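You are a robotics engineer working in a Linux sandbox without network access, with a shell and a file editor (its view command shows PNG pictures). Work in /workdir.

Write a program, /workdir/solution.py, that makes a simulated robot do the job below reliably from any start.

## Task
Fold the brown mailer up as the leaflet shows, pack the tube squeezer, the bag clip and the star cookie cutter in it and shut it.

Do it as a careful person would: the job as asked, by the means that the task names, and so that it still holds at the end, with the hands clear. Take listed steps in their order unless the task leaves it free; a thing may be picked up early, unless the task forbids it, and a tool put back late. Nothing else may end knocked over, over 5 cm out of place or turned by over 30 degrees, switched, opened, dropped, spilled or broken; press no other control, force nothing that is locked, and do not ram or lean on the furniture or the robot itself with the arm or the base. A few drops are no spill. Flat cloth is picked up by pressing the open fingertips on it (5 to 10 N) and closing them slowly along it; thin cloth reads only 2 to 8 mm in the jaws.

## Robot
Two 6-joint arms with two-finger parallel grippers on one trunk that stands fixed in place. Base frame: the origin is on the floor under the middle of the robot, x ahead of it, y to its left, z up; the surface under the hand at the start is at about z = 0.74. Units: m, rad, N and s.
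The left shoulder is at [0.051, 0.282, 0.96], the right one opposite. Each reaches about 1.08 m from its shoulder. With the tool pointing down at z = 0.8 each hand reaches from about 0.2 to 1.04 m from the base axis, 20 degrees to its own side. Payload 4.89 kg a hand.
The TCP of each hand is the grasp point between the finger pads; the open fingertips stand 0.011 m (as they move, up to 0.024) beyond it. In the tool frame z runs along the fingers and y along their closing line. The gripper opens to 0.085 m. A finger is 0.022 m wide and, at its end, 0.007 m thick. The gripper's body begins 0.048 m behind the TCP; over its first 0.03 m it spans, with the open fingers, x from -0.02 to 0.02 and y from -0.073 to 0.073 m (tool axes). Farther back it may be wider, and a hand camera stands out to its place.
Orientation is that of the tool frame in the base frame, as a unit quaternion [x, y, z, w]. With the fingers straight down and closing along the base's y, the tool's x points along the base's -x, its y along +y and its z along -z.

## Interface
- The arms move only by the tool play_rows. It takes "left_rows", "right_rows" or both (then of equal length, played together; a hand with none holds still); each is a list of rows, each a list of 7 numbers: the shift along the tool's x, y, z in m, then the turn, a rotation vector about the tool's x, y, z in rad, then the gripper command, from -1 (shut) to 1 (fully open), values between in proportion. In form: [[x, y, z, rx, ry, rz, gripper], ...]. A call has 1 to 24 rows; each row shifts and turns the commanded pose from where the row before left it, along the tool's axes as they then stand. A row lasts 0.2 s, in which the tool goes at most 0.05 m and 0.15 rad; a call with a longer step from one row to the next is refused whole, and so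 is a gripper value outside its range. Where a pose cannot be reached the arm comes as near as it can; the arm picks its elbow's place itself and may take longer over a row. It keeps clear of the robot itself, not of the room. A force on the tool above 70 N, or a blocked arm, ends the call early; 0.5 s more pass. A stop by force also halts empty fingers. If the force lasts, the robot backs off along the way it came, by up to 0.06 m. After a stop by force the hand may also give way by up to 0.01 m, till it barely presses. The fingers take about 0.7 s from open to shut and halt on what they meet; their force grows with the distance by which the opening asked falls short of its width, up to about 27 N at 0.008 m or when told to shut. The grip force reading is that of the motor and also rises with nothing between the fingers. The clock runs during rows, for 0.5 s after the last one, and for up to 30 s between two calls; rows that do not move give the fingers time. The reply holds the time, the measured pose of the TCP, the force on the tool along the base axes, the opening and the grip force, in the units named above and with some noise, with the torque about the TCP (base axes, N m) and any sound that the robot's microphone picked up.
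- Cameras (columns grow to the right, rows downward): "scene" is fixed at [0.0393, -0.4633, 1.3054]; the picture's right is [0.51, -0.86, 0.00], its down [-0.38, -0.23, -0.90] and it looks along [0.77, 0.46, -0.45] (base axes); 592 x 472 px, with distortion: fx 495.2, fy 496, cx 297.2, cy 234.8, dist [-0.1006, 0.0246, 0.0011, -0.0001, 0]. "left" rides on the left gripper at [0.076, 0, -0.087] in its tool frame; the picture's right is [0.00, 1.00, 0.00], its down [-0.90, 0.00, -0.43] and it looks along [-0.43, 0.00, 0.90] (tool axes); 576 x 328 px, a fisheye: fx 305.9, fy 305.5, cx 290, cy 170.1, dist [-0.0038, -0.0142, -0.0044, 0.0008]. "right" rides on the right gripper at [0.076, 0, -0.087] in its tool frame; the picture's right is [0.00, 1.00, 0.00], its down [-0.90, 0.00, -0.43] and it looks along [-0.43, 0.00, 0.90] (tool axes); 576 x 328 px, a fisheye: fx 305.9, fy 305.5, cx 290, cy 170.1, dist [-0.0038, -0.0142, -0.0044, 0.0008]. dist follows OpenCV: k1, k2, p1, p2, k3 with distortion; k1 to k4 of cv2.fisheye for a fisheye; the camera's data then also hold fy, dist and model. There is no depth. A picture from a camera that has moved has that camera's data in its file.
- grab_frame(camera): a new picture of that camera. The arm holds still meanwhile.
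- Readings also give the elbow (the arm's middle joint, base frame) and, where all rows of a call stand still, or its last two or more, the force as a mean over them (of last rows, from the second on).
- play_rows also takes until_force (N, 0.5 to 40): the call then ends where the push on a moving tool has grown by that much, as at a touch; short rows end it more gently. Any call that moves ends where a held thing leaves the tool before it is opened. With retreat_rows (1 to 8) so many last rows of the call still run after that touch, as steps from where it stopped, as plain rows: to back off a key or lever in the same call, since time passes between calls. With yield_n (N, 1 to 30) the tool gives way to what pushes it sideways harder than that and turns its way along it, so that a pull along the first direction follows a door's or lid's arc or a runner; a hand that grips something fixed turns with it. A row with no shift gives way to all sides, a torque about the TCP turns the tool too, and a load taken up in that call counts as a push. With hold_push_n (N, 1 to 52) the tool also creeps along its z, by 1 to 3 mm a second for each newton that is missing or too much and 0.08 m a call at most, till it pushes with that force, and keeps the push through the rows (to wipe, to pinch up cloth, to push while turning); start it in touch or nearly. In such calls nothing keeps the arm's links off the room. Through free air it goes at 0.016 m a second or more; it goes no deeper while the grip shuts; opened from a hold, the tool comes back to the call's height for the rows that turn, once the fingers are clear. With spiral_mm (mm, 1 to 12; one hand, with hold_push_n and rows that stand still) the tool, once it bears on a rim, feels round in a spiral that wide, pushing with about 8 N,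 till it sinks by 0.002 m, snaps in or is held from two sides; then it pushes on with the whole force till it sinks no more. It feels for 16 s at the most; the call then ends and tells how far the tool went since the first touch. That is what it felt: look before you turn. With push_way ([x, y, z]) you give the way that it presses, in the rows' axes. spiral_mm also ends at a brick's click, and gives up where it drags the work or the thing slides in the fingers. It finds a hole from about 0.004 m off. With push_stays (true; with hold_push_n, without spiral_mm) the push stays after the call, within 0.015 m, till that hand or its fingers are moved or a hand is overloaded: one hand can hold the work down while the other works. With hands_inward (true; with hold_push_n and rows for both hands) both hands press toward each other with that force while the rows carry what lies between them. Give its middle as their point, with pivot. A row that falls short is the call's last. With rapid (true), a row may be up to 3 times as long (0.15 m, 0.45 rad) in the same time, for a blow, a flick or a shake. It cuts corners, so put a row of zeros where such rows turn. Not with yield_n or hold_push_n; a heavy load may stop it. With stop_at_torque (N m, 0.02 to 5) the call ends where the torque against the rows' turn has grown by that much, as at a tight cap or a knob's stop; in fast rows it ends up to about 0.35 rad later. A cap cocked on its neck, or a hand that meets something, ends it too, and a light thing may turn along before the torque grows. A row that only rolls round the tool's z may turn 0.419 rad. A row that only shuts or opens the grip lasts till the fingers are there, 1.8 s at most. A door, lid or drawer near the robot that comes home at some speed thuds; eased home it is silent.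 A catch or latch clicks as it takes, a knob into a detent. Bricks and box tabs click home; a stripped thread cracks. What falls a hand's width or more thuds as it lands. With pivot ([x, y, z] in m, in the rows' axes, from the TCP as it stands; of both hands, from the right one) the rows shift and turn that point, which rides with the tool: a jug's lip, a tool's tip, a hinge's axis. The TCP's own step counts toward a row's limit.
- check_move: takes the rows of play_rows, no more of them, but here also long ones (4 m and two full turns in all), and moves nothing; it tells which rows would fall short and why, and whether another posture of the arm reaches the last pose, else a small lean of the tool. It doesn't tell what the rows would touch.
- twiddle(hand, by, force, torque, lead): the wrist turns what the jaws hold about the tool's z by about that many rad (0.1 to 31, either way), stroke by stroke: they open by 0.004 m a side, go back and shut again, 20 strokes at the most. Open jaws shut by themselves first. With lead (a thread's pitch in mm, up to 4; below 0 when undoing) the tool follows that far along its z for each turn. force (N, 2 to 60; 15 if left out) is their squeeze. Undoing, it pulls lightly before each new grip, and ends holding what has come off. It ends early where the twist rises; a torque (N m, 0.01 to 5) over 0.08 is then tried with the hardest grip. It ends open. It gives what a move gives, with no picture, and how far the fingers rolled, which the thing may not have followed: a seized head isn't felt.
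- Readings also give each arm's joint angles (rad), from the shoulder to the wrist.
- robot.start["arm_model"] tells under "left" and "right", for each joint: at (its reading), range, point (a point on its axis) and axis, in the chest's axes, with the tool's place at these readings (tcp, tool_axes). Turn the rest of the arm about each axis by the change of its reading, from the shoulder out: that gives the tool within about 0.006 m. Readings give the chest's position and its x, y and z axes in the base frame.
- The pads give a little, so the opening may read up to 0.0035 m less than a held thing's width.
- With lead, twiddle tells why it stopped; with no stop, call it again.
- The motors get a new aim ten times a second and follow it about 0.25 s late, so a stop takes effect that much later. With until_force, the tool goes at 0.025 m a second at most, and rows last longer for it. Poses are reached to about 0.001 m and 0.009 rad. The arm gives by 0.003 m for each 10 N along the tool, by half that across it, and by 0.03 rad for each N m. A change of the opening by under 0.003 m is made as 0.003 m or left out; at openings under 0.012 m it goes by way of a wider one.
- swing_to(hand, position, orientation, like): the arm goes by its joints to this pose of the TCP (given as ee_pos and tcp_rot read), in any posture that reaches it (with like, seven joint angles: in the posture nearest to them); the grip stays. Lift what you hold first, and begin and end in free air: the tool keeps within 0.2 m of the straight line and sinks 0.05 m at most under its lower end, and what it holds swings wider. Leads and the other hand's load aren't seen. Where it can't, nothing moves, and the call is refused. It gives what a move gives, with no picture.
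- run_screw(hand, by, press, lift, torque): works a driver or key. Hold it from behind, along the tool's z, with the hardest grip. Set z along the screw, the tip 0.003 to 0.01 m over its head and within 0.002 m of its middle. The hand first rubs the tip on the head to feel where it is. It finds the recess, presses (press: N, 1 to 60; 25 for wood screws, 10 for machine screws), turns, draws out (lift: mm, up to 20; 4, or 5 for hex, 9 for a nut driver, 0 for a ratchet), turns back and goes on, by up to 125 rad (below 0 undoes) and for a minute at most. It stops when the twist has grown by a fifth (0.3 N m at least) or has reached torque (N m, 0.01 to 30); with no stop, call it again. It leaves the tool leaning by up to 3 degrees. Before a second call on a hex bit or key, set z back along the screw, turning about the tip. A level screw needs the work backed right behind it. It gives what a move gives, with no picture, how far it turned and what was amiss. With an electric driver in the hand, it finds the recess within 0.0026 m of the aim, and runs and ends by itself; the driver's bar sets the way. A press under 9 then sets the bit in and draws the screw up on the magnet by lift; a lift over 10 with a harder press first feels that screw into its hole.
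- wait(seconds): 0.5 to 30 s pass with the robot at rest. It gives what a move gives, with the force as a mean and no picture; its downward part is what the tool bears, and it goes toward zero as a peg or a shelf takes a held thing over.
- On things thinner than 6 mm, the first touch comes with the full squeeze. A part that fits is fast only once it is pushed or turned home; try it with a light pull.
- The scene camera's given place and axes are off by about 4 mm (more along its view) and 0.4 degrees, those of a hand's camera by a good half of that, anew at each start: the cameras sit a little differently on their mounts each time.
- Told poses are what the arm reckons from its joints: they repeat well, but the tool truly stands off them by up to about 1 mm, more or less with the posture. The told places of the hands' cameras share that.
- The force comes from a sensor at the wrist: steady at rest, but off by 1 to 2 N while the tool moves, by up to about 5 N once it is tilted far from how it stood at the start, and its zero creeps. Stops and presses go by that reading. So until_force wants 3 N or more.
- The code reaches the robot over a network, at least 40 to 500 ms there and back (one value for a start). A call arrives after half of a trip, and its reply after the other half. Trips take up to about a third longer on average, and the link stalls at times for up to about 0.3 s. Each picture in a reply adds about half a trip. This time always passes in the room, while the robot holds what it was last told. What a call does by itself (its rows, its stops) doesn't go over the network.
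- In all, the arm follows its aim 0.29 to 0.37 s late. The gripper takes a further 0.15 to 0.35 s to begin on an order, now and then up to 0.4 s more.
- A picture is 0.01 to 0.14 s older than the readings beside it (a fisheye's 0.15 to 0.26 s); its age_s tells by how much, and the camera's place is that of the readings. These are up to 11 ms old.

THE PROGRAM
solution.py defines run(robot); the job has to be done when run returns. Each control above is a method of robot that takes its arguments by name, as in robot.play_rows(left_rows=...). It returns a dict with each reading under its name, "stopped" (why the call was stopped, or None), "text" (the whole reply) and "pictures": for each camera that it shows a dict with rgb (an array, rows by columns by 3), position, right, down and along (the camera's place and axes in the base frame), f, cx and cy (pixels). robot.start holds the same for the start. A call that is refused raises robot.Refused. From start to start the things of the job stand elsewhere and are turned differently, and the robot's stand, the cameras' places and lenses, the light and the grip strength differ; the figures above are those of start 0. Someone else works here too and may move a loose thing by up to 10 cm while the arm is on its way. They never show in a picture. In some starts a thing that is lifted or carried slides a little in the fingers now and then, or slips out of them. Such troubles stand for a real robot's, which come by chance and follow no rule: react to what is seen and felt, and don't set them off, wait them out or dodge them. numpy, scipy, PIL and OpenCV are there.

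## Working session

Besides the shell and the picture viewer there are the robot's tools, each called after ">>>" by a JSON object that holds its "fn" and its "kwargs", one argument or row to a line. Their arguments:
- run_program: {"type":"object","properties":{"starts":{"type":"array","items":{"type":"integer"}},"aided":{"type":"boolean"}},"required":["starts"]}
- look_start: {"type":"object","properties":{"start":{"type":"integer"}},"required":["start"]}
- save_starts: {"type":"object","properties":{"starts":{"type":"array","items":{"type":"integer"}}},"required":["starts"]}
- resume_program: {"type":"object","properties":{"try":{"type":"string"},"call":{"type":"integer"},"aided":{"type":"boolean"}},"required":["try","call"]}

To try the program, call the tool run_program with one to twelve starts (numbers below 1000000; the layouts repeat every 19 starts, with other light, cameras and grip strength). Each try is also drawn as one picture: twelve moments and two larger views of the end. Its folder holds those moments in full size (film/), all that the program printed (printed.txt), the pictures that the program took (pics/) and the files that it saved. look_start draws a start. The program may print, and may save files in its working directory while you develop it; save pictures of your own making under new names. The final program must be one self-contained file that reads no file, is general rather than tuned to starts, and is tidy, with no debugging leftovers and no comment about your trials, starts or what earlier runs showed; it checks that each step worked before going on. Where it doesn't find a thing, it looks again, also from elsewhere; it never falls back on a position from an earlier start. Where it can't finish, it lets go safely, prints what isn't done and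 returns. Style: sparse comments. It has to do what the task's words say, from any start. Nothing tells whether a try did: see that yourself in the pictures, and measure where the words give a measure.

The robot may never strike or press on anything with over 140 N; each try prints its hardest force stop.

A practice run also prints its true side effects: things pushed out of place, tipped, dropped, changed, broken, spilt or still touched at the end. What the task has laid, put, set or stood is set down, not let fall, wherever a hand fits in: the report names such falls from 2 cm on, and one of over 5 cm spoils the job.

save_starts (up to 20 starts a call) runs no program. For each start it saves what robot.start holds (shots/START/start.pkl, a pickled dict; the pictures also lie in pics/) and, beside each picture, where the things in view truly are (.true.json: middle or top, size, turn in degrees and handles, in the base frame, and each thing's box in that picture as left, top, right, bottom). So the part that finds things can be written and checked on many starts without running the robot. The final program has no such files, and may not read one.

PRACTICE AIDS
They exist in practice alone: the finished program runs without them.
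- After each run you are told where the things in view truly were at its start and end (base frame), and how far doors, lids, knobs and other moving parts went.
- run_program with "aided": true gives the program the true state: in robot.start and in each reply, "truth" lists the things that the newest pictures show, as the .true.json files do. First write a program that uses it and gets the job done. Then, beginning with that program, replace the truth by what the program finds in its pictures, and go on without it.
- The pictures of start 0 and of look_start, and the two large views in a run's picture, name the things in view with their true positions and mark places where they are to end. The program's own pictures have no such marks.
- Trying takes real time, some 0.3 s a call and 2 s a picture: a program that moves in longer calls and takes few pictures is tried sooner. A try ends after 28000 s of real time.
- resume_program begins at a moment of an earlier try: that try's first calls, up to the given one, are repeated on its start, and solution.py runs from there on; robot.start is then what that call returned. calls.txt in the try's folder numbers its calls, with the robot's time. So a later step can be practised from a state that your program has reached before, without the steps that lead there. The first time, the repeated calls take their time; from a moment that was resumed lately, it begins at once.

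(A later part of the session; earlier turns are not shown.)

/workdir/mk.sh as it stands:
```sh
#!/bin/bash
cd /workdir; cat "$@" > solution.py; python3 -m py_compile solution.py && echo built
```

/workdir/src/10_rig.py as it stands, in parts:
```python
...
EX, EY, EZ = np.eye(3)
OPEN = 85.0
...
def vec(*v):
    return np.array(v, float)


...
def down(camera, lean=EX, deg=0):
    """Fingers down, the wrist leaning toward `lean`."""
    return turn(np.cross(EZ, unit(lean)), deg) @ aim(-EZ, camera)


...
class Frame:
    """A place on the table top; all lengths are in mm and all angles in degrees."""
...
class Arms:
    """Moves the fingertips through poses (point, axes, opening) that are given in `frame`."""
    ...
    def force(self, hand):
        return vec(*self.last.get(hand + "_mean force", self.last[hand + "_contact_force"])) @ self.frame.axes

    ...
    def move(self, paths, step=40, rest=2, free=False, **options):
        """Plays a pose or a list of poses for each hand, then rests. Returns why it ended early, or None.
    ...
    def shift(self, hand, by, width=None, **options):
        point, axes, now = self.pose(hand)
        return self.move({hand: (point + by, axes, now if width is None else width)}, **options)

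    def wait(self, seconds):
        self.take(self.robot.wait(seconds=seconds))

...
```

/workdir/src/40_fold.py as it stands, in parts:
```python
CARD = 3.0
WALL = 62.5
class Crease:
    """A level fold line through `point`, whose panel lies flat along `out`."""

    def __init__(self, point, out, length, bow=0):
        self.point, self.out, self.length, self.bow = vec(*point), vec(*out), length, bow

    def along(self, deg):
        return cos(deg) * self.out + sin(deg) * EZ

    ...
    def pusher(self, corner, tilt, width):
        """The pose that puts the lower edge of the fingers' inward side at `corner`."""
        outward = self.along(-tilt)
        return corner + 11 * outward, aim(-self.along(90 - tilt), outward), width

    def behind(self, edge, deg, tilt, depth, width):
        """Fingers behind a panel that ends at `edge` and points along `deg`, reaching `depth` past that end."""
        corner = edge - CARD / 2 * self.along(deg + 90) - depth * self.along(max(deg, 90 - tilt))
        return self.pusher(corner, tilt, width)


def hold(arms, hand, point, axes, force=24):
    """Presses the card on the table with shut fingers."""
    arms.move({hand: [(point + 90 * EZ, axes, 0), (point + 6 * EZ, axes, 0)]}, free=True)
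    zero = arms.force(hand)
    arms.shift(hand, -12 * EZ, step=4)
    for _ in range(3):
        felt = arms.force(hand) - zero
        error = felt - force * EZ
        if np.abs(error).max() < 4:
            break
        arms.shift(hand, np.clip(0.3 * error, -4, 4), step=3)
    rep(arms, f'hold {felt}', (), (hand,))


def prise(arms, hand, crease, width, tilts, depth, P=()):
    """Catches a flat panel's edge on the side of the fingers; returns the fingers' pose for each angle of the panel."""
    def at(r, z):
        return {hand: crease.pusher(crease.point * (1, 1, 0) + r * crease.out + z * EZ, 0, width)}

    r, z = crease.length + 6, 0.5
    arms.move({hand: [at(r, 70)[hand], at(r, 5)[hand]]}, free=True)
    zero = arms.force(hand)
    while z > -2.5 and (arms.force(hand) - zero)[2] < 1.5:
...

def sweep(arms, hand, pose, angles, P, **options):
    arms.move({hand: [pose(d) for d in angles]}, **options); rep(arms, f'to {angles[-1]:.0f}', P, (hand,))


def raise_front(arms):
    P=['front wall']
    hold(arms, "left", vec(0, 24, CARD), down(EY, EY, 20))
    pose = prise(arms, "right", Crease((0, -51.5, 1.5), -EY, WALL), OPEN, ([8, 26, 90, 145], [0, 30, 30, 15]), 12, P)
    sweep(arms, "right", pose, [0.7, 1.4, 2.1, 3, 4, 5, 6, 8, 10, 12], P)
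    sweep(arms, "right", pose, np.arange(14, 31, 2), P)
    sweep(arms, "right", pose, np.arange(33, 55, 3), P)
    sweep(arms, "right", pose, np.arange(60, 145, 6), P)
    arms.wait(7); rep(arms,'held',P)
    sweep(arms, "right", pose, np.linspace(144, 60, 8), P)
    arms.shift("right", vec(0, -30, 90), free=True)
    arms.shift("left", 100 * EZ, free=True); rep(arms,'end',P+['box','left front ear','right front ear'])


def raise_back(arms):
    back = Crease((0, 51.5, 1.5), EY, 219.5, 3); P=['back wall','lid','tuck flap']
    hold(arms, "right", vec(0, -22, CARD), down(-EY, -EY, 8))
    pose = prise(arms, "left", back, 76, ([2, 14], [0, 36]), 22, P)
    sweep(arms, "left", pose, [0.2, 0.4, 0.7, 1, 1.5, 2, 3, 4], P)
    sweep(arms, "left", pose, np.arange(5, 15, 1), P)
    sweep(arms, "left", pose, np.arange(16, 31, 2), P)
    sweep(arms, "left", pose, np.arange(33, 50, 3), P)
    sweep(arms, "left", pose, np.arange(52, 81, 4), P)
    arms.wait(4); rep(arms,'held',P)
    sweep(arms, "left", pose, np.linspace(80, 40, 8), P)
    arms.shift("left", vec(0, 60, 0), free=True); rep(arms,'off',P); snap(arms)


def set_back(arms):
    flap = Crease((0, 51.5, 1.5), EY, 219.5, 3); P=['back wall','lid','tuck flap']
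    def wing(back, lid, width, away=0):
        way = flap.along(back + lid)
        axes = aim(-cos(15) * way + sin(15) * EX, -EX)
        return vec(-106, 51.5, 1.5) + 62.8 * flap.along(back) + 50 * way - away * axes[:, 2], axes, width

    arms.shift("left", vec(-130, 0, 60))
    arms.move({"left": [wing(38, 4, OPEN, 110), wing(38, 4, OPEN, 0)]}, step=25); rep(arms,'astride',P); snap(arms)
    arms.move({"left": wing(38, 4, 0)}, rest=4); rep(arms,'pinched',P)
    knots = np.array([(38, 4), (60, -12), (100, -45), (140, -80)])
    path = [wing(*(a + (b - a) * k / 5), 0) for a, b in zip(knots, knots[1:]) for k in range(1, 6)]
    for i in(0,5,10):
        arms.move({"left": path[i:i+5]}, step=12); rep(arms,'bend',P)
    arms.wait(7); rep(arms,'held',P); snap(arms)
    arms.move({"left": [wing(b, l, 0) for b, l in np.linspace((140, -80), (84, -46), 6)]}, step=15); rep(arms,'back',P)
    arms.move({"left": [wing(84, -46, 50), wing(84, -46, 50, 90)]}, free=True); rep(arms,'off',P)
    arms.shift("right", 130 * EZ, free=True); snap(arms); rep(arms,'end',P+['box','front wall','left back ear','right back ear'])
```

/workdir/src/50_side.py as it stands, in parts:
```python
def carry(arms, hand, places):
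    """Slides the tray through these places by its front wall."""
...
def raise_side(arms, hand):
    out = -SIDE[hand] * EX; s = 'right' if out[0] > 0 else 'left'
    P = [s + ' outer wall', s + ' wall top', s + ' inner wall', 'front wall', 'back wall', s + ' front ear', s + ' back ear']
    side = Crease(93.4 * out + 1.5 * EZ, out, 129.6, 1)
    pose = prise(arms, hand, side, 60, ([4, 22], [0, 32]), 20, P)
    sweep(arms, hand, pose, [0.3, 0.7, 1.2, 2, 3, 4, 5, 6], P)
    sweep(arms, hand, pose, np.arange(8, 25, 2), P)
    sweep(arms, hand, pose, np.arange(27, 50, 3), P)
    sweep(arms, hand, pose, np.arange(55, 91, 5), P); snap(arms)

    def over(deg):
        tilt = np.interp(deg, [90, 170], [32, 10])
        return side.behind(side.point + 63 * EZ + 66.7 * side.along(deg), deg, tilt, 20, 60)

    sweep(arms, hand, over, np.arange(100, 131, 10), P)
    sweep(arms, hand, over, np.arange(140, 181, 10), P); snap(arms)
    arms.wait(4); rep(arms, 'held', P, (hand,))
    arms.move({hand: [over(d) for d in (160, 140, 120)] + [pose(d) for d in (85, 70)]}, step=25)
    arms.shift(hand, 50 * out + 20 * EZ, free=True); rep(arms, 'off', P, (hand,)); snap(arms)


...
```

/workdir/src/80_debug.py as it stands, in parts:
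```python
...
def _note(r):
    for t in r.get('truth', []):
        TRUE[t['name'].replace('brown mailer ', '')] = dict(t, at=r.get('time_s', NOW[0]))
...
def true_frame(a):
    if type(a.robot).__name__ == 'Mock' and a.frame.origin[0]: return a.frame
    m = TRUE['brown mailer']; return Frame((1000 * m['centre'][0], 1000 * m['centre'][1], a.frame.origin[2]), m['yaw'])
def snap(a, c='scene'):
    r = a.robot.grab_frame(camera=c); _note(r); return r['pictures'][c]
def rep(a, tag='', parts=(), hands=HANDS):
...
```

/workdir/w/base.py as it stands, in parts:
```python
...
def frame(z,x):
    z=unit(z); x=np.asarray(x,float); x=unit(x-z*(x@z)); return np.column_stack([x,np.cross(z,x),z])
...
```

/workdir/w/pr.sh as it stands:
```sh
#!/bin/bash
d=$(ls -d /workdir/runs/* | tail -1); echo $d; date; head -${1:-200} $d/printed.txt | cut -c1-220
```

```bash
cd /workdir; head -22 runs/023_start4/printed.txt | cut -c1-200; python3 - <<'E'
import cv2,glob,numpy as np
f=sorted(glob.glob('runs/023_start4/pics/*.png')); print(f)
E
```

```text
hold [ 0.8 -1.9 18.7] t=262 l:[-30.    0.8   4.6] F[ 0.9 -2.1 18.7] w0.0
behind t=265 r:[126.4  82.3  21.9] F[ 1.4 -0.3  0.6] w0.0 rbe=-0.6 bw=70.7 box[0. 0.]0
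ear 40 t=268 r:[127.4  39.   22.7] F[2.  0.7 1.2] w0.0 rbe=38.6 bw=92.7 box[0. 0.]0
ear 90 t=270 r:[103.2  15.2  22.1] F[1.8 0.1 0. ] w0.0 rbe=88.6 bw=88.4 box[0. 0.]0
ear 130 t=272 r:[78.4 14.3 22.4] F[ 1.5 -0.6  0.5] w0.0 rbe=122.3 bw=79.8 box[0. 0.]0
ear 160 t=274 r:[60.3 27.1 22.4] F[ 0.5 -1.2 -0.1] w0.0 rbe=145.4 bw=69.8 box[0. 0.]0
held t=280 r:[60.3 27.1 22.5] F[ 0.3 -1.5  0. ] w0.0 rbe=145.3 bw=69.7 box[0. 0.]0
off t=282 r:[172.2  42.3  22. ] F[ 0.7 -0.3  0.4] w0.0 rbe=85.1 bw=69.6 box[0. 0.]0
behind t=285 r:[126.7 -82.   22.1] F[ 0.5 -0.3  0.9] w0.0 rfe=-0.7 fw=82.0 box[0. 0.]0
ear 40 t=288 r:[127.3 -39.6  22. ] F[ 2.9 -3.6  1.5] w0.0 rfe=27.2 fw=95.6 box[0. 2.]1
ear 90 t=290 r:[102.7 -14.5  22. ] F[ 1.9 -1.   0.2] w0.0 rfe=88.9 fw=90.7 box[-1.  3.]2
ear 130 t=292 r:[ 78.2 -13.6  21.6] F[ 1.1 -0.7  0.8] w0.0 rfe=130.1 fw=82.9 box[-1.  3.]2
ear 160 t=294 r:[ 60.7 -26.7  21.5] F[ 1.  -0.2  0.4] w0.0 rfe=157.1 fw=71.9 box[-1.  3.]2
held t=300 r:[ 60.8 -26.7  21.5] F[ 0.9 -0.3  0.6] w0.0 rfe=156.9 fw=71.9 box[-1.  3.]2
off t=302 r:[172.3 -42.4  22.2] F[ 0.9 -0.8  0.5] w0.0 rfe=92.3 fw=71.8 box[-1.  3.]2
ears t=302 l:[-30.9   2.1   4.8] F[-2.2  2.5 17.6] w0.0 r:[172.3 -42.4  22.2] F[ 0.9 -0.8  0.5] w0.0 box[-1.  3.]2 fw=71.8 bw=69.5 l=-43.3 rfe=92.3 rbe=85.1
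table -1.6 t=311 r:[240.2  -0.3  -0.2] F[-0.8 -0.6  2.2] w60.5 row=0.0 rwt=0.2 riw=0.3 fw=71.8 bw=69.5 rfe=92.3 rbe=85.1
in -1.7 9.4 t=316 r:[235.2   0.2   0.1] F[9.  0.6 2.8] w60.5 row=0.0 rwt=0.2 riw=0.3 fw=71.8 bw=69.5 rfe=92.3 rbe=85.0
to 6 t=319 r:[233.6  -0.2  10.9] F[ 9.9 -0.2  1. ] w60.5 row=-0.0 rwt=5.4 riw=5.5 fw=71.8 bw=69.5 rfe=92.3 rbe=85.0
to 24 t=322 r:[217.1  -0.2  41.4] F[ 5.6 -1.4  2.2] w60.8 row=5.7 rwt=19.7 riw=15.4 fw=71.8 bw=69.5 rfe=92.3 rbe=85.0
to 48 t=325 r:[179.7  -0.1  73.9] F[ 3.1 -0.5  0.9] w60.5 row=25.1 rwt=33.4 riw=13.4 fw=71.8 bw=69.5 rfe=92.3 rbe=85.0
to 90 t=328 r:[104.5  -0.6 105.2] F[ 1.4 -0.1  1.8] w60.5 row=71.8 rwt=29.8 riw=11.1 fw=71.8 bw=69.5 rfe=92.3 rbe=85.0
['runs/023_start4/pics/141_right.png', 'runs/023_start4/pics/142_scene.png', 'runs/023_start4/pics/164_scene.png', 'runs/023_start4/pics/178_scene.png', 'runs/023_start4/pics/181_scene.png', 'runs/023_start4/pics/185_scene.png', 'runs/023_start4/pics/187_scene.png', 'runs/023_start4/pics/189_scene.png', 'runs/023_start4/pics/192_scene.png', 'runs/023_start4/pics/195_scene.png', 'runs/023_start4/pics/197_scene.png', 'runs/023_start4/pics/201_right.png', 'runs/023_start4/pics/202_scene.png']
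```

```bash
cd /workdir; python3 - <<'E'
s=open('src/40_fold.py').read()
i=s.index("def prise("); j=s.index("def sweep(")
s=s[:i]+'''def prise(arms, hand, crease, width, first, tilts, depth, P=()):
    """Lifts a flat panel by friction on its edge until it stays ajar, then gets the fingers behind it.

    Returns the fingers' pose for each further angle of the panel."""
    def at(r, z):
        return crease.pusher(crease.point * (1, 1, 0) + r * crease.out + z * EZ, 0, width)

    r, z = crease.length + 6, 0.5
    arms.move({hand: [at(r, 70), at(r, 5)]}, free=True)
    zero = arms.force(hand)
    while z > -3.5 and (arms.force(hand) - zero)[2] < 1.5:
        z -= 0.7
        arms.move({hand: at(r, z)})
    rep(arms, f'table {z:.1f}', P, (hand,))
    r = crease.length
    for _ in range(12):
        arms.move({hand: at(r, z)}, step=2)
        felt = (arms.force(hand) - zero) @ crease.out
        if felt > crease.preload - 1.5:
            break
        r -= np.clip((crease.preload - felt) / 3.5, 0.6, 1.5)
    rep(arms, f'in {r - crease.length:.1f} {felt:.1f}', P, (hand,))

    def lifted(deg):
        edge = crease.point + (r - crease.bow * deg / first) * crease.along(deg)
        return crease.behind(edge, deg, 0, -z, width)

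    def pose(deg):
        tilt = np.interp(deg, *tilts)
        steep = deg + tilt
        edge = crease.point + np.interp(steep, [50, 70], [r, crease.length]) * crease.along(deg)
        return crease.behind(edge, deg, tilt, np.interp(steep, [60, 85], [7, depth]), width)

    sweep(arms, hand, lifted, first * np.linspace(0, 1, 19)[1:] ** 1.5, P)
    arms.wait(2)
    ajar = np.degrees(11 / crease.length)
    arms.move({hand: [lifted(first * k) for k in (0.8, 0.6)] + [at(r + 10, 0.5 * crease.edge(first)[2]), at(r + 10, 4)]}, step=8)
    rep(arms, 'ajar', P, (hand,))
    arms.move({hand: pose(ajar)}, step=4); rep(arms, 'again', P, (hand,))
    sweep(arms, hand, pose, np.linspace(ajar, 30, 13)[1:], P)
    return pose


'''+s[j:]
s=s.replace("def __init__(self, point, out, length, bow=0):\n        self.point, self.out, self.length, self.bow = vec(*point), vec(*out), length, bow",
"def __init__(self, point, out, length, bow=0, preload=9):\n        self.point, self.out, self.length, self.bow, self.preload = vec(*point), vec(*out), length, bow, preload")
i=s.index("def raise_front("); j=s.index("def set_back(")
s=s[:i]+'''def raise_front(arms):
    P=['front wall','right front ear','box']
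    hold(arms, "left", vec(0, 30, CARD), down(EY, EY, 20))
    pose = prise(arms, "right", Crease((0, -51.5, 1.5), -EY, WALL, 0, 11), OPEN, 27, ([10, 30, 90, 160], [0, 30, 30, 10]), 12, P)
    sweep(arms, "right", pose, np.arange(33, 55, 3), P)
    sweep(arms, "right", pose, np.arange(60, 145, 6), P)
    sweep(arms, "right", pose, [148, 152, 156, 160], P)
    arms.wait(7); rep(arms,'held',P)
    sweep(arms, "right", pose, np.linspace(160, 64, 9), P)
    arms.shift("right", vec(0, -30, 90), free=True)
    arms.shift("left", 100 * EZ, free=True); rep(arms,'end',P+['left front ear'])


def raise_back(arms):
    back = Crease((0, 51.5, 1.5), EY, 219.5, 3); P=['back wall','lid','tuck flap','box']
    hold(arms, "right", vec(0, -24, CARD), down(-EY, -EY, 4))
    pose = prise(arms, "left", back, 76, 18, ([3, 16], [0, 36]), 22, P)
    sweep(arms, "left", pose, np.arange(33, 50, 3), P)
    sweep(arms, "left", pose, np.arange(52, 81, 4), P)
    arms.wait(4); rep(arms,'held',P)
    sweep(arms, "left", pose, np.linspace(80, 40, 8), P)
    arms.shift("left", vec(0, 60, 0), free=True); rep(arms,'off',P); snap(arms)


'''+s[j:]
s=s.replace("P=['back wall','lid','tuck flap']\n    def wing","P=['back wall','lid','tuck flap','left back ear','box']\n    def wing")
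s=s.replace("[(38, 4), (60, -12), (100, -45), (140, -80)]","[(38, 4), (60, -12), (100, -45), (140, -72), (160, -80)]").replace("for i in(0,5,10):","for i in(0,5,10,15):").replace("np.linspace((140, -80), (84, -46), 6)","np.linspace((160, -80), (92, -46), 7)").replace("wing(84, -46, 50), wing(84, -46, 50, 90)","wing(92, -46, 50), wing(92, -46, 50, 90)")
open('src/40_fold.py','w').write(s)
s=open('src/50_side.py').read()
i=s.index("    side = Crease(93.4 * out + 1.5 * EZ, out, 129.6, 1)"); j=s.index("    sweep(arms, hand, pose, np.arange(55, 91, 5), P)")
s=s[:i]+'''    side = Crease(93.4 * out + 1.5 * EZ, out, 129.6, 3, 8)
    pose = prise(arms, hand, side, 60, 26, ([5, 22], [0, 32]), 20, P)
    sweep(arms, hand, pose, np.arange(33, 52, 3), P)
'''+s[j:]
open('src/50_side.py','w').write(s)
E
cat > src/x4.py <<'E'

def run(robot):
    a=Arms(robot); _note(robot.start); snap(a); a.frame=true_frame(a); edge=457
    raise_front(a); snap(a); a.frame=true_frame(a)
    a.move({'left':(vec(0,280,120),down(EY),76)})
    raise_back(a)
    set_back(a); snap(a,'right'); a.frame=true_frame(a)
    a.move({'left':(vec(-60,380,220),down(EY),0)})
    o=a.frame.origin; to=vec(edge+110,100,740)
    carry(a,'right',[Frame(to,a.frame.yaw+(-90-a.frame.yaw)*k/9) for k in range(10)])
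    a.move({'right':(vec(90,0,200),down(EX),0)},free=True); snap(a); rep(a,'turned',['box','front wall','back wall','lid','right back ear','right front ear'])
E
./mk.sh src/10_rig.py src/40_fold.py src/50_side.py src/80_debug.py src/x4.py; python3 w/mock.py 4 0.65 0.076 -4 | grep -E '!!|mock' | head -20
```

```text
built
mock done t=208 calls=99
```

>>> {"fn": "resume_program", "kwargs": {
  "try": "019_start4",
  "call": 42,
  "aided": true
}}

```text
start 4: the program ran to its end; ended at 270 s after 71 calls; force stops 0; side effects: none; picture: runs/024_start4/film.png
truly, at the start (base frame, m): brown mailer middle [0.616, -0.037, 0.741], turned -101.0 degrees; tube squeezer middle [0.724, -0.266, 0.748], turned 28.0 degrees; brown mailer inside top [0.62, -0.038, 0.743], turned -101.0 degrees; bag clip middle [0.76, 0.167, 0.748], turned 44.0 degrees; star cookie cutter middle [0.602, 0.307, 0.748], turned 109.0 degrees; brown mailer right inner wall middle [0.58, -0.228, 0.741], turned to -0.0 degrees (shut 90.0, open 0.0); brown mailer right wall top middle [0.586, -0.194, 0.741], turned to -0.0 degrees (shut 90.0, open 0.0); brown mailer right front ear middle [0.515, -0.133, 0.741], turned to -0.0 degrees (shut 90.0, open 0.0); brown mailer right outer wall middle [0.593, -0.16, 0.741], turned to -0.0 degrees (shut 90.0, open 0.0); brown mailer left inner wall middle [0.653, 0.153, 0.741], turned to -0.0 degrees (shut 90.0, open 0.0); brown mailer right back ear middle [0.675, -0.163, 0.741], turned to 0.0 degrees (shut 90.0, open 0.0); brown mailer left wall top middle [0.647, 0.119, 0.741], turned to -0.0 degrees (shut 90.0, open 0.0); brown mailer left front ear middle [0.558, 0.088, 0.741], turned to -0.0 degrees (shut 90.0, open 0.0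); brown mailer left outer wall middle [0.64, 0.085, 0.741], turned to -0.0 degrees (shut 90.0, open 0.0); brown mailer front wall middle [0.535, -0.022, 0.741], turned to 0.0 degrees (shut 90.0, open 0.0); brown mailer left back ear middle [0.718, 0.058, 0.741], turned to 0.0 degrees (shut 90.0, open 0.0)
truly, at the end (base frame, m): brown mailer middle [0.649, 0.075, 0.742], turned -4.0 degrees; tube squeezer middle [0.56, -0.42, 0.748], turned 0.0 degrees; brown mailer inside top [0.65, 0.079, 0.743], turned -4.0 degrees; bag clip middle [0.561, 0.56, 0.748], turned 0.0 degrees; star cookie cutter middle [0.661, 0.559, 0.748], turned 179.0 degrees; brown mailer left front ear middle [0.531, 0.002, 0.742], turned to 0.2 degrees (shut 90.0, open 0.0); brown mailer front wall middle [0.643, -0.007, 0.742], turned to 0.1 degrees (shut 90.0, open 0.0); brown mailer left outer wall middle [0.525, 0.085, 0.742], turned to 0.2 degrees (shut 90.0, open 0.0); brown mailer left wall top middle [0.49, 0.087, 0.742], turned to 0.0 degrees (shut 90.0, open 0.0); brown mailer left inner wall middle [0.456, 0.09, 0.742], turned to 0.0 degrees (shut 90.0, open 0.0); brown mailer left back ear middle [0.543, 0.165, 0.742], turned to 0.1 degrees (shut 90.0, open 0.0); brown mailer back wall middle [0.656, 0.158, 0.742], turned to -0.0 degrees (shut 90.0, open 0.0); brown mailer tuck flap middle [0.668, 0.317, 0.742], turned to -0.1 degrees (shut 90.0, open 0.0); brown mailer right front ear middle [0.755, -0.015, 0.742], turned to 0.0 degrees (shut 90.0, open 0.0); brown mailer right outer wall middle [0.774, 0.066, 0.742], turned to 0.4 degrees (shut 90.0, open 0.0); brown mailer left lid wing middle [0.557, 0.247, 0.742], turned to 0.1 degrees (shut 90.0, open 0.0)
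truly, parts that move: brown mailer right inner wall turns from 90 (shut) to 0 (open) degrees: -0 at the start, -0 to 0.3 on the way, 0.3 at the end; brown mailer right wall top turns from 90 (shut) to 0 (open) degrees: -0 at the start, -0.3 to -0 on the way, -0.3 at the end; brown mailer right front ear turns from 90 (shut) to 0 (open) degrees: -0 at the start, -0 to -0 on the way, 0 at the end; brown mailer right outer wall turns from 90 (shut) to 0 (open) degrees: -0 at the start, -0 to 0.5 on the way, 0.4 at the end; brown mailer left inner wall turns from 90 (shut) to 0 (open) degrees: -0 at the start, -0 to -0 on the way, 0 at the end; brown mailer right back ear turns from 90 (shut) to 0 (open) degrees: 0 at the start, 0 to 0.1 on the way, 0.1 at the end; brown mailer left wall top turns from 90 (shut) to 0 (open) degrees: -0 at the start, -0 to -0 on the way, 0 at the end; brown mailer left front ear turns from 90 (shut) to 0 (open) degrees: -0 at the start, -0 to 0.2 on the way, 0.2 at the end
4 -0.2] w76.0 bw=-0.0 l=0.0 tf=-0.1 box[ 0.1 -2. ]0
to 48 t=192 l:[  0.1 195.6 139.2] F[-0.   0.3 -0.1] w76.0 bw=-0.0 l=0.0 tf=-0.1 box[ 0.1 -2. ]0
to 80 t=194 l:[ -0.4  95.5 188.4] F[-0.5  0.3 -0.4] w76.0 bw=-0.0 l=0.0 tf=-0.1? box[ 0.1 -2. ]0
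held t=199 l:[ -0.4  95.6 188.4] F[-0.7  0.5 -0.4] w76.0 r:[  0.4 -25.4   2.7] F[-1.2 -4.1 20.9] w0.0 bw=-0.0 l=0.0 tf=-0.1? box[ 0.1 -2. ]0
to 40 t=202 l:[  0.2 219.3 120.6] F[-0.   0.5 -0.6] w76.0 bw=-0.0 l=0.0 tf=-0.1 box[ 0.1 -2. ]0
off t=204 l:[  0.3 279.6 121.1] F[-0.7  1.  -0.6] w76.0 r:[  0.4 -25.4   2.7] F[-0.9 -3.2 20.9] w0.0 bw=-0.0 l=0.0? tf=-0.1 box[ 0.1 -2. ]0
astride t=211 l:[-106.   137.8   74.2] F[ 0.5  1.  -0.9] w85.0 r:[  0.4 -25.2   2.7] F[-0.7 -1.9 20.6] w0.0 bw=-0.0 l=0.0 tf=-0.1? lbe=0.1 box[ 0.1 -2. ]0
pinched t=214 l:[-105.9  137.6   74.2] F[-0.   0.5 -1.4] w0.0 r:[  0.4 -25.2   2.7] F[-0.6 -1.9 20.5] w0.0 bw=-0.0 l=0.0 tf=-0.1? lbe=0.1 box[ 0.1 -2. ]0
bend t=217 l:[-105.7  116.    94.2] F[-0.4  1.2 -1.4] w0.0 r:[  0.4 -25.2   2.7] F[-0.6 -1.8 20.5] w0.0 bw=-0.0 l=0.0 tf=-0.1? lbe=0.1 box[ 0.1 -2. ]0
bend t=219 l:[-105.7   69.1  105.3] F[-0.1  1.1 -0.6] w0.0 r:[  0.4 -25.2   2.7] F[-0.6 -1.8 20.6] w0.0 bw=-0.0 l=0.0? tf=-0.1? lbe=0.1 box[ 0.1 -2. ]0
bend t=221 l:[-105.8   21.7   89.1] F[-0.   0.8 -1.3] w0.0 r:[  0.4 -25.2   2.7] F[-0.7 -1.7 20.6] w0.0 bw=-0.0 l=0.0? tf=-0.1? lbe=0.1 box[ 0.1 -2. ]0
bend t=224 l:[-105.8    0.4   73.2] F[ 0.1  0.4 -0.9] w0.0 r:[  0.4 -25.2   2.7] F[-0.6 -1.6 20.5] w0.0 bw=-0.0 l=0.0? tf=-0.1? lbe=0.1 box[ 0.1 -2. ]0
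held t=231 l:[-105.8    0.5   73.2] F[-0.3  0.4 -0.8] w0.0 r:[  0.4 -25.2   2.7] F[-0.6 -1.5 20.6] w0.0 bw=-0.0 l=0.0? tf=-0.1? lbe=0.1 box[ 0.1 -2. ]0
back t=235 l:[-105.3   84.   101.1] F[-0.3  0.4 -0.5] w0.0 r:[  0.4 -25.1   2.7] F[-0.7 -1.7 20.7] w0.0 bw=-0.0 l=0.0 tf=-0.1? lbe=0.1 box[ 0.1 -2. ]0
off t=239 l:[-128.9  144.3  163.5] F[-1.3  0.5 -1.2] w49.5 r:[  0.4 -25.1   2.7] F[-0.5 -1.8 20.6] w0.0 bw=-0.0 l=0.0 tf=-0.1? lbe=0.1 box[ 0.1 -2. ]0
end t=241 l:[-128.5  144.3  163.3] F[-0.8  0.8 -1.2] w49.5 r:[ -1.8 -24.9 122.2] F[-0.9 -0.4  0.1] w0.0 bw=-0.0 l=0.0 tf=-0.1? lbe=0.1 box[-0.9 -2.1]0 box[-0.9 -2.1]0 fw=0.1 lbe=0.1 rbe=0.1
pinched t=252 r:[  0.5 -52.1  32.4] F[-0.6  0.1  0.1] w0.0 fw=0.1 box[0. 0.]0
carried t=259 r:[-135.1   15.6   32.4] F[-0.5  0.3 -0.2] w0.0 fw=0.1 box[0. 0.]0
turned t=269 l:[-358.2   49.9  219.3] F[ 0.5 -0.2  0.1] w0.0 r:[ 90.4   0.4 200.1] F[-0.2 -0.1 -0.1] w0.0 box[25. 82.]86 fw=0.1 bw=-0.0 l=0.0 rbe=0.1? rfe=0.0
```

```bash
cd /workdir; w/pr.sh 32
```

```text
/workdir/runs/024_start4
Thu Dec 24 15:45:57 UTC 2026
hold [-1.9 -0.5 21.9] t=101 l:[ 0.9 30.3  5.7] F[-1.8 -0.1 22.1] w0.0
table -0.9 t=107 r:[  -0.  -130.4   -0.3] F[0.3 0.4 1.6] w85.0 fw=0.0 rfe=-0.0 box[0. 0.]0
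in -3.0 10.6 t=112 r:[   0.1 -125.4   -0. ] F[ -0.5 -10.5   3.4] w85.0 fw=-0.0 rfe=-0.0 box[0. 0.]0
to 27 t=117 r:[   0.3 -120.3   25.4] F[ -0.4 -12.3  -0.6] w85.0 fw=14.3 rfe=-0.0 box[-0.1  2. ]0
ajar t=122 r:[  -0.3 -131.8    4.3] F[0.1 0.5 0.1] w85.0 fw=-0.0 rfe=0.0 box[-0.1  2. ]0
again t=124 r:[   0.4 -121.2    3.4] F[-0.4 -0.  -0.3] w85.0 fw=-0.0 rfe=0.0 box[-0.1  2. ]0
to 30 t=127 r:[   0.8 -111.6   19.1] F[-0.2 -0.9  0.7] w85.0 fw=-0.0 rfe=0.0 box[-0.1  1. ]0
to 54 t=130 r:[  0.5 -93.5  35. ] F[-0.8 -1.4  0.4] w85.0 fw=-0.0 rfe=0.0 box[-0.1  1. ]0
to 144 t=134 r:[  0.7 -22.2  29.4] F[ 0.1 -0.2  0.1] w85.0 fw=-0.0 rfe=0.0 box[-0.1  1. ]0
to 160 t=137 r:[  0.2 -15.8  18. ] F[-0.  -1.3  0.3] w85.0 fw=-0.0 rfe=0.0 box[-0.1  1. ]0
held t=144 l:[ 1.1 31.6  5.7] F[-1.5  4.3 22. ] w0.0 r:[  0.  -15.6  18.1] F[ 0.8 -1.6 -0.3] w85.0 fw=-0.0 rfe=0.0 box[-0.1  1. ]0
to 64 t=147 r:[  0.5 -84.9  40.1] F[-0.6 -0.9 -0. ] w85.0 fw=-0.0 rfe=0.0 box[-0.1  1. ]0
end t=151 l:[-2.4 29.9 96.5] F[-0.3  0.  -0.2] w0.0 r:[   0.5 -115.   130.3] F[-0.4 -1.1  0.4] w85.0 fw=-0.0 rfe=0.0 box[-0.1  1. ]0 lfe=0.2
hold [-1.8 -0.6 20.4] t=162 r:[  0.1 -23.5   2.7] F[-1.9 -0.1 20.5] w0.0
table -0.9 t=166 l:[  0.6 288.   -0.4] F[ 1.1 -0.4  2.2] w76.4 bw=-0.0 l=0.1 tf=0.0 box[0. 0.]0
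in -3.6 8.9 t=173 l:[  0.5 281.3  -0.3] F[-1.4  8.2  2.1] w76.8 bw=-0.0 l=0.1 tf=0.0 box[0. 0.]0
to 18 t=178 l:[ -0.1 268.7  65.3] F[-0.6  9.4  1.4] w76.8 bw=7.0 l=12.5 tf=6.4 box[ 0.1 -2. ]0
ajar t=184 l:[  0.1 288.3   3.6] F[-0.5 -0.3 -0.1] w76.4 bw=0.0 l=0.3 tf=0.8 box[ 0.1 -2. ]0
again t=185 l:[  0.5 280.4   3.6] F[-0.7  4.2 -0.1] w76.4 bw=0.0 l=0.3 tf=0.8 box[ 0.1 -2. ]0
to 30 t=189 l:[  0.5 244.5  94.2] F[-0.5  0.4 -0.2] w76.0 bw=-0.0 l=0.0 tf=-0.1 box[ 0.1 -2. ]0
to 48 t=192 l:[  0.1 195.6 139.2] F[-0.   0.3 -0.1] w76.0 bw=-0.0 l=0.0 tf=-0.1 box[ 0.1 -2. ]0
to 80 t=194 l:[ -0.4  95.5 188.4] F[-0.5  0.3 -0.4] w76.0 bw=-0.0 l=0.0 tf=-0.1? box[ 0.1 -2. ]0
held t=199 l:[ -0.4  95.6 188.4] F[-0.7  0.5 -0.4] w76.0 r:[  0.4 -25.4   2.7] F[-1.2 -4.1 20.9] w0.0 bw=-0.0 l=0.0 tf=-0.1? box[ 0.1 -2. ]0
to 40 t=202 l:[  0.2 219.3 120.6] F[-0.   0.5 -0.6] w76.0 bw=-0.0 l=0.0 tf=-0.1 box[ 0.1 -2. ]0
off t=204 l:[  0.3 279.6 121.1] F[-0.7  1.  -0.6] w76.0 r:[  0.4 -25.4   2.7] F[-0.9 -3.2 20.9] w0.0 bw=-0.0 l=0.0? tf=-0.1 box[ 0.1 -2. ]0
astride t=211 l:[-106.   137.8   74.2] F[ 0.5  1.  -0.9] w85.0 r:[  0.4 -25.2   2.7] F[-0.7 -1.9 20.6] w0.0 bw=-0.0 l=0.0 tf=-0.1? lbe=0.1 box[ 0.1 -2. ]0
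pinched t=214 l:[-105.9  137.6   74.2] F[-0.   0.5 -1.4] w0.0 r:[  0.4 -25.2   2.7] F[-0.6 -1.9 20.5] w0.0 bw=-0.0 l=0.0 tf=-0.1? lbe=0.1 box[ 0.1 -2. ]0
bend t=217 l:[-105.7  116.    94.2] F[-0.4  1.2 -1.4] w0.0 r:[  0.4 -25.2   2.7] F[-0.6 -1.8 20.5] w0.0 bw=-0.0 l=0.0 tf=-0.1? lbe=0.1 box[ 0.1 -2. ]0
bend t=219 l:[-105.7   69.1  105.3] F[-0.1  1.1 -0.6] w0.0 r:[  0.4 -25.2   2.7] F[-0.6 -1.8 20.6] w0.0 bw=-0.0 l=0.0? tf=-0.1? lbe=0.1 box[ 0.1 -2. ]0
bend t=221 l:[-105.8   21.7   89.1] F[-0.   0.8 -1.3] w0.0 r:[  0.4 -25.2   2.7] F[-0.7 -1.7 20.6] w0.0 bw=-0.0 l=0.0? tf=-0.1? lbe=0.1 box[ 0.1 -2. ]0
bend t=224 l:[-105.8    0.4   73.2] F[ 0.1  0.4 -0.9] w0.0 r:[  0.4 -25.2   2.7] F[-0.6 -1.6 20.5] w0.0 bw=-0.0 l=0.0? tf=-0.1? lbe=0.1 box[ 0.1 -2. ]0
held t=231 l:[-105.8    0.5   73.2] F[-0.3  0.4 -0.8] w0.0 r:[  0.4 -25.2   2.7] F[-0.6 -1.5 20.6] w0.0 bw=-0.0 l=0.0? tf=-0.1? lbe=0.1 box[ 0.1 -2. ]0
```

```bash
cd /workdir; python3 - <<'E'
s=open('src/40_fold.py').read()
i=s.index("def prise("); j=s.index("def sweep(")
s=s[:i]+'''def prise(arms, hand, crease, width, tilts, depth, P=(), ajar=0):
    """Lifts a flat panel by friction on its edge and gets the fingers behind it.

    Returns the fingers' pose for each further angle of the panel."""
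    def at(r, z):
        return crease.pusher(crease.point * (1, 1, 0) + r * crease.out + z * EZ, 0, width)

    r, z = crease.length + 6, 0.5
    arms.move({hand: [at(r, 70), at(r, 5)]}, free=True)
    zero = arms.force(hand)
    while z > -3.5 and (arms.force(hand) - zero)[2] < 1.5:
        z -= 0.7
        arms.move({hand: at(r, z)})
    rep(arms, f'table {z:.1f}', P, (hand,))
    r = crease.length
    for _ in range(12):
        arms.move({hand: at(r, z)}, step=2)
        felt = (arms.force(hand) - zero) @ crease.out
        if felt > crease.preload - 1.5:
            break
        r -= np.clip((crease.preload - felt) / 3.5, 0.6, 1.5)
    rep(arms, f'in {r - crease.length:.1f} {felt:.1f}', P, (hand,))

    def pose(deg, tilt=None):
        tilt = np.interp(deg, *tilts) if tilt is None else tilt
        steep = deg + tilt
        length = np.interp(steep, [55, 75], [r, crease.length]) - crease.bow * min(deg / 20, 1)
        return crease.behind(crease.point + length * crease.along(deg), deg, tilt, np.interp(steep, [52, 82], [-z, depth]), width)

    begin = 0
    if ajar:
        sweep(arms, hand, lambda deg: pose(deg, 0), ajar * np.linspace(0, 1, 21)[1:] ** 1.5, P)
        arms.wait(2)
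        begin, z = 12, -7
        arms.move({hand: [pose(0.8 * ajar, 0), at(r + 10, 25), at(r + 10, 5)]}, step=8); rep(arms, 'ajar', P, (hand,))
        arms.move({hand: pose(begin)}, step=4); rep(arms, 'again', P, (hand,))
    sweep(arms, hand, pose, begin + (30 - begin) * np.linspace(0, 1, 23)[1:] ** 2, P)
    return pose


'''+s[j:]
s=s.replace('hold(arms, "left", vec(0, 30, CARD), down(EY, EY, 20))','hold(arms, "left", vec(0, 28, CARD), down(EY, EY, 20), 40)')
s=s.replace("OPEN, 27, ([10, 30, 90, 160], [0, 30, 30, 10]), 12, P)","OPEN, ([10, 30, 90, 160], [0, 30, 30, 10]), 12, P, 36)")
s=s.replace("back, 76, 18, ([3, 16], [0, 36]), 22, P)","back, 76, ([2, 14], [0, 36]), 22, P)").replace("down(-EY, -EY, 4))","down(-EY, -EY, 4), 32)")
s=s.replace("for _ in range(3):\n        felt = arms.force(hand) - zero","for _ in range(4):\n        felt = arms.force(hand) - zero")
open('src/40_fold.py','w').write(s)
s=open('src/50_side.py').read()
s=s.replace("129.6, 3, 8)\n    pose = prise(arms, hand, side, 60, 26, ([5, 22], [0, 32]), 20, P)","129.6, 1, 8)\n    pose = prise(arms, hand, side, 60, ([4, 22], [0, 32]), 20, P)")
open('src/50_side.py','w').write(s)
E
./mk.sh src/10_rig.py src/40_fold.py src/50_side.py src/80_debug.py src/x4.py; python3 w/mock.py 4 0.65 0.076 -4 | grep -E '!!|mock' | head -20
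```

```text
built
mock done t=204 calls=97
```

>>> {"fn": "resume_program", "kwargs": {
  "try": "019_start4",
  "call": 42,
  "aided": true
}}

```text
start 4: the program ran to its end; ended at 272 s after 70 calls; force stops 0; side effects: none; picture: runs/025_start4/film.png
truly, at the start (base frame, m): brown mailer middle [0.616, -0.037, 0.741], turned -101.0 degrees; tube squeezer middle [0.724, -0.266, 0.748], turned 28.0 degrees; brown mailer inside top [0.62, -0.038, 0.743], turned -101.0 degrees; bag clip middle [0.76, 0.167, 0.748], turned 44.0 degrees; star cookie cutter middle [0.602, 0.307, 0.748], turned 109.0 degrees; brown mailer right inner wall middle [0.58, -0.228, 0.741], turned to -0.0 degrees (shut 90.0, open 0.0); brown mailer right wall top middle [0.586, -0.194, 0.741], turned to -0.0 degrees (shut 90.0, open 0.0); brown mailer right front ear middle [0.515, -0.133, 0.741], turned to -0.0 degrees (shut 90.0, open 0.0); brown mailer right outer wall middle [0.593, -0.16, 0.741], turned to -0.0 degrees (shut 90.0, open 0.0); brown mailer left inner wall middle [0.653, 0.153, 0.741], turned to -0.0 degrees (shut 90.0, open 0.0); brown mailer right back ear middle [0.675, -0.163, 0.741], turned to 0.0 degrees (shut 90.0, open 0.0); brown mailer left wall top middle [0.647, 0.119, 0.741], turned to -0.0 degrees (shut 90.0, open 0.0); brown mailer left front ear middle [0.558, 0.088, 0.741], turned to -0.0 degrees (shut 90.0, open 0.0); brown mailer left outer wall middle [0.64, 0.085, 0.741], turned to -0.0 degrees (shut 90.0, open 0.0); brown mailer front wall middle [0.535, -0.022, 0.741], turned to 0.0 degrees (shut 90.0, open 0.0); brown mailer left back ear middle [0.718, 0.058, 0.741], turned to 0.0 degrees (shut 90.0, open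 0.0)
truly, at the end (base frame, m): brown mailer middle [0.566, 0.1, 0.742], turned -90.0 degrees; tube squeezer middle [0.56, -0.42, 0.748], turned 0.0 degrees; brown mailer inside top [0.57, 0.1, 0.743], turned -90.0 degrees; bag clip middle [0.561, 0.56, 0.748], turned 0.0 degrees; star cookie cutter middle [0.661, 0.559, 0.748], turned 179.0 degrees; brown mailer right front ear middle [0.505, -0.01, 0.772], turned to -27.9 degrees (shut 90.0, open 0.0); brown mailer front wall middle [0.515, 0.1, 0.773], turned to 89.9 degrees (shut 90.0, open 0.0); brown mailer right outer wall middle [0.567, -0.025, 0.742], turned to 0.1 degrees (shut 90.0, open 0.0); brown mailer right wall top middle [0.567, -0.059, 0.742], turned to -0.3 degrees (shut 90.0, open 0.0); brown mailer right back ear middle [0.648, -0.012, 0.742], turned to 0.1 degrees (shut 90.0, open 0.0); brown mailer right inner wall middle [0.567, -0.093, 0.742], turned to 0.3 degrees (shut 90.0, open 0.0); brown mailer back wall middle [0.65, 0.101, 0.742], turned to -0.0 degrees (shut 90.0, open 0.0); brown mailer right lid wing middle [0.73, -0.004, 0.749], turned to 0.1 degrees (shut 90.0, open 0.0); brown mailer left front ear middle [0.504, 0.21, 0.772], turned to -27.9 degrees (shut 90.0, open 0.0); brown mailer lid middle [0.73, 0.101, 0.749], turned to 8.7 degrees (shut 90.0, open 0.0); brown mailer left inner wall middle [0.566, 0.294, 0.742], turned to 0.0 degrees (shut 90.0, open 0.0)
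truly, parts that move: brown mailer right inner wall turns from 90 (shut) to 0 (open) degrees: -0 at the start, -0 to 0.3 on the way, 0.3 at the end; brown mailer right wall top turns from 90 (shut) to 0 (open) degrees: -0 at the start, -0.3 to -0 on the way, -0.3 at the end; brown mailer right front ear turns from 90 (shut) to 0 (open) degrees: -0 at the start, -52.7 to -0 on the way, -27.9 at the end; brown mailer right outer wall turns from 90 (shut) to 0 (open) degrees: -0 at the start, -0 to 0.1 on the way, 0.1 at the end; brown mailer left inner wall turns from 90 (shut) to 0 (open) degrees: -0 at the start, -0 to -0 on the way, 0 at the end; brown mailer right back ear turns from 90 (shut) to 0 (open) degrees: 0 at the start, 0 to 0.1 on the way, 0.1 at the end; brown mailer left wall top turns from 90 (shut) to 0 (open) degrees: -0 at the start, -0 to -0 on the way, 0 at the end; brown mailer left front ear turns from 90 (shut) to 0 (open) degrees: -0 at the start, -52.7 to 0.2 on the way, -27.9 at the end
0
to 30 t=188 l:[  0.2 241.4  92.8] F[-0.8  3.3  1.2] w76.8 bw=-0.0 l=8.0 tf=-0.7 box[0. 0.]0
to 48 t=191 l:[ -0.3 193.2 136.7] F[ 0.1  0.3 -0.7] w76.8 bw=-0.0 l=8.0 tf=-0.7 box[0. 0.]0
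to 80 t=194 l:[ -0.5  95.5 185.9] F[-0.5  0.1 -0.6] w76.8 bw=-0.0 l=8.0 tf=-0.7? box[0. 0.]0
held t=198 l:[ -0.6  95.5 185.9] F[-0.6  0.5 -1. ] w76.8 r:[  0.9 -23.7   2.6] F[-0.7 -1.9 29.4] w0.0 bw=-0.0 l=8.0 tf=-0.7? box[0. 0.]0
to 40 t=201 l:[ -0.1 216.7 118.7] F[-0.3  0.7 -0.6] w76.8 bw=-0.0 l=8.0 tf=-0.7 box[0. 0.]0
off t=203 l:[ -0.4 276.6 118.9] F[-0.   0.6 -0.5] w76.8 r:[  0.8 -23.6   2.6] F[-0.7 -1.6 29.5] w0.0 bw=-0.0 l=8.0? tf=-0.7 box[0. 0.]0
astride t=210 l:[-105.4  137.6   72.9] F[ 0.2  1.2 -1.1] w85.0 r:[  0.8 -23.6   2.6] F[-0.7 -1.5 29.5] w0.0 bw=-0.0 l=8.1 tf=-0.7 lbe=0.1 box[0. 0.]0
pinched t=214 l:[-105.1  138.2   72.9] F[-0.   0.6 -0.9] w0.0 r:[  0.8 -23.6   2.6] F[-0.6 -1.5 29.5] w0.0 bw=-0.0 l=8.1 tf=-0.7 lbe=0.1 box[0. 0.]0
bend t=216 l:[-105.3  116.5   92.5] F[-0.2  1.  -1.1] w0.0 r:[  0.8 -23.6   2.6] F[-0.5 -1.4 29.5] w0.0 bw=-0.0 l=8.1 tf=-0.7? lbe=0.1 box[0. 0.]0
bend t=218 l:[-104.8   69.3  104.1] F[ 0.1  1.1 -0.2] w0.0 r:[  0.8 -23.6   2.6] F[-0.5 -1.4 29.4] w0.0 bw=-0.0 l=8.1? tf=-0.7? lbe=0.1 box[0. 0.]0
bend t=221 l:[-104.7   22.3   86.5] F[-0.   0.4 -1. ] w0.0 r:[  0.8 -23.5   2.6] F[-0.6 -1.4 29.5] w0.0 bw=-0.0 l=8.1? tf=-0.7? lbe=0.1 box[0. 0.]0
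bend t=224 l:[-104.2    0.9   70.9] F[ 0.4  0.4 -0.9] w0.0 r:[  0.8 -23.5   2.6] F[-0.6 -1.3 29.5] w0.0 bw=-0.0 l=8.1? tf=-0.7? lbe=0.1 box[0. 0.]0
held t=231 l:[-104.2    0.9   70.9] F[ 0.2  0.3 -0.8] w0.0 r:[  0.8 -23.5   2.6] F[-0.6 -1.1 29.5] w0.0 bw=-0.0 l=8.1? tf=-0.7? lbe=0.1 box[0. 0.]0
back t=235 l:[-104.1   83.5   99. ] F[-0.7  0.  -0.4] w0.0 r:[  0.8 -23.5   2.6] F[-0.6 -1.4 29.6] w0.0 bw=-0.0 l=8.1 tf=-0.7? lbe=0.1 box[0. 0.]0
off t=238 l:[-128.2  143.9  161.8] F[-1.3  0.6 -1.2] w49.5 r:[  0.8 -23.5   2.6] F[-0.4 -1.4 29.4] w0.0 bw=-0.0 l=8.1 tf=-0.7? lbe=0.1 box[0. 0.]0
end t=240 l:[-127.4  143.9  161.5] F[-0.2  0.8 -1. ] w49.5 r:[ -2.1 -24.  117.3] F[-0.9 -0.4  0.1] w0.0 bw=-0.0 l=8.2 tf=-0.7? lbe=0.1 box[-1.  -0.1]0 box[-1.  -0.1]0 fw=90.8 lbe=0.1 rbe=0.1
pinched t=254 r:[  0.2 -53.2  33.6] F[-0.4 -0.1  0. ] w2.7 fw=89.8 box[ 0.1 -2. ]0
carried t=260 r:[-134.2   14.1   33.1] F[-0.3 -0.6  3.3] w2.7 fw=89.9 box[-83.5  18.2]-86
turned t=272 l:[-360.7   47.8  220.2] F[ 0.3 -0.9  0.2] w0.0 r:[ 90.1  -0.9 200. ] F[ 0.4 -0.5 -0.2] w0.0 box[-0. -1.]0 fw=89.9 bw=-0.0 l=8.7 rbe=0.1 rfe=-27.9
```

```bash
cd /workdir; w/pr.sh 18
```

```text
/workdir/runs/025_start4
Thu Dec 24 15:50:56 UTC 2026
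hold [-1.7 -1.4 37.7] t=104 l:[ 0.7 27.6  5.5] F[-1.6 -1.1 37.8] w0.0
table -1.6 t=113 r:[  -0.2 -130.6   -0.3] F[-1.7 -1.4  2.9] w85.0 fw=0.0 rfe=-0.0 box[0. 0.]0
in -2.8 10.9 t=118 r:[   0.4 -125.5   -0.4] F[ -0.8 -11.1   4.2] w85.0 fw=-0.0 rfe=0.0 box[0. 0.]0
to 36 t=123 r:[   0.4 -115.8   33.7] F[ -0.1 -11.8   1.9] w85.0 fw=32.4 rfe=0.0 box[0. 0.]0
ajar t=128 r:[  -0.3 -131.6    4.4] F[-0.3  0.  -0.4] w85.0 fw=14.5 rfe=0.0 box[0. 0.]0
again t=130 r:[  -0.  -122.5    4.3] F[ 0.6 -5.1  1. ] w85.0 fw=14.3 rfe=0.0 box[0. 0.]0
to 30 t=136 r:[  -0.1 -109.8   17.2] F[ 0.2 -4.8 -1.1] w85.0 fw=30.5 rfe=0.0 box[0. 0.]0
to 54 t=139 r:[ -0.  -94.2  34.6] F[ 0.2 -5.7  0.4] w85.0 fw=52.1 rfe=0.0 box[0. 0.]0
to 144 t=143 r:[  0.5 -23.5  31.9] F[-1.6 -8.6  5. ] w85.0 fw=139.9 rfe=-9.9 box[0. 0.]0
to 160 t=145 r:[  0.7 -17.3  24. ] F[ -3.6 -15.2  15.1] w85.4 fw=151.7 rfe=-45.0 box[-0.1  1. ]0
held t=153 l:[ 0.6 28.8  5.5] F[-1.4  2.8 37. ] w0.0 r:[  0.7 -16.3  22.9] F[ -1.3 -11.2  10.6] w85.4 fw=153.3 rfe=-52.7 box[-0.1  1. ]0
to 64 t=156 r:[ -0.2 -84.3  39.9] F[-0.3 -0.8  0.5] w85.0 fw=90.9 rfe=-28.0 box[-0.1  1. ]0
end t=160 l:[-3.9 26.6 87.8] F[-0.2 -0.4 -0. ] w0.0 r:[   0.4 -114.2  129.5] F[-0.1 -1.   0.6] w85.0 fw=90.9 rfe=-28.0 box[-1.1  0.9]0 lfe=-28.0
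hold [-2.1 -2.7 30.2] t=172 r:[  0.6 -23.5   2.5] F[-2.5 -2.8 30. ] w0.0
table -0.2 t=176 l:[  0.2 287.6  -0.2] F[ 0.  -0.1  1.4] w76.4 bw=-0.0 l=-0.0 tf=0.0 box[0. 0.]0
in -2.7 7.6 t=182 l:[  0.1 282.   -0.3] F[-0.   7.2  1. ] w76.4 bw=-0.0 l=-0.0 tf=0.0 box[0. 0.]0
to 30 t=188 l:[  0.2 241.4  92.8] F[-0.8  3.3  1.2] w76.8 bw=-0.0 l=8.0 tf=-0.7 box[0. 0.]0
to 48 t=191 l:[ -0.3 193.2 136.7] F[ 0.1  0.3 -0.7] w76.8 bw=-0.0 l=8.0 tf=-0.7 box[0. 0.]0
```

```bash
cd /workdir; tail -12 runs/023_start4/calls.txt | tr '\n' ';'; cat > src/x5.py <<'E'

def run(robot):
    a=Arms(robot); _note(robot.start); snap(a); a.frame=true_frame(a); h='right'; s='right'
    P = [s + ' outer wall', s + ' wall top', s + ' inner wall', 'front wall', 'back wall', s + ' front ear', s + ' back ear','box']
    a.width[h]=0; p,R,_=a.pose(h); print(p)
    for k in range(4):
        a.shift(h,-4*EZ,step=2); rep(a,'down',P,(h,))
    a.shift(h,0*EZ,30,rest=4); rep(a,'open',P,(h,))
    a.shift(h,100*EZ); rep(a,'off',P,(h,))
E
./mk.sh src/10_rig.py src/40_fold.py src/50_side.py src/80_debug.py src/x5.py
```

```text
153 353.8 s play_rows;154 354.0 s grab_frame;155 355.8 s play_rows;156 356.8 s play_rows;157 357.0 s grab_frame;158 359.5 s play_rows;159 359.7 s grab_frame;160 362.0 s play_rows;161 364.7 s play_rows;162 366.5 s play_rows;163 366.7 s grab_frame;164 367.1 s grab_frame;built
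```

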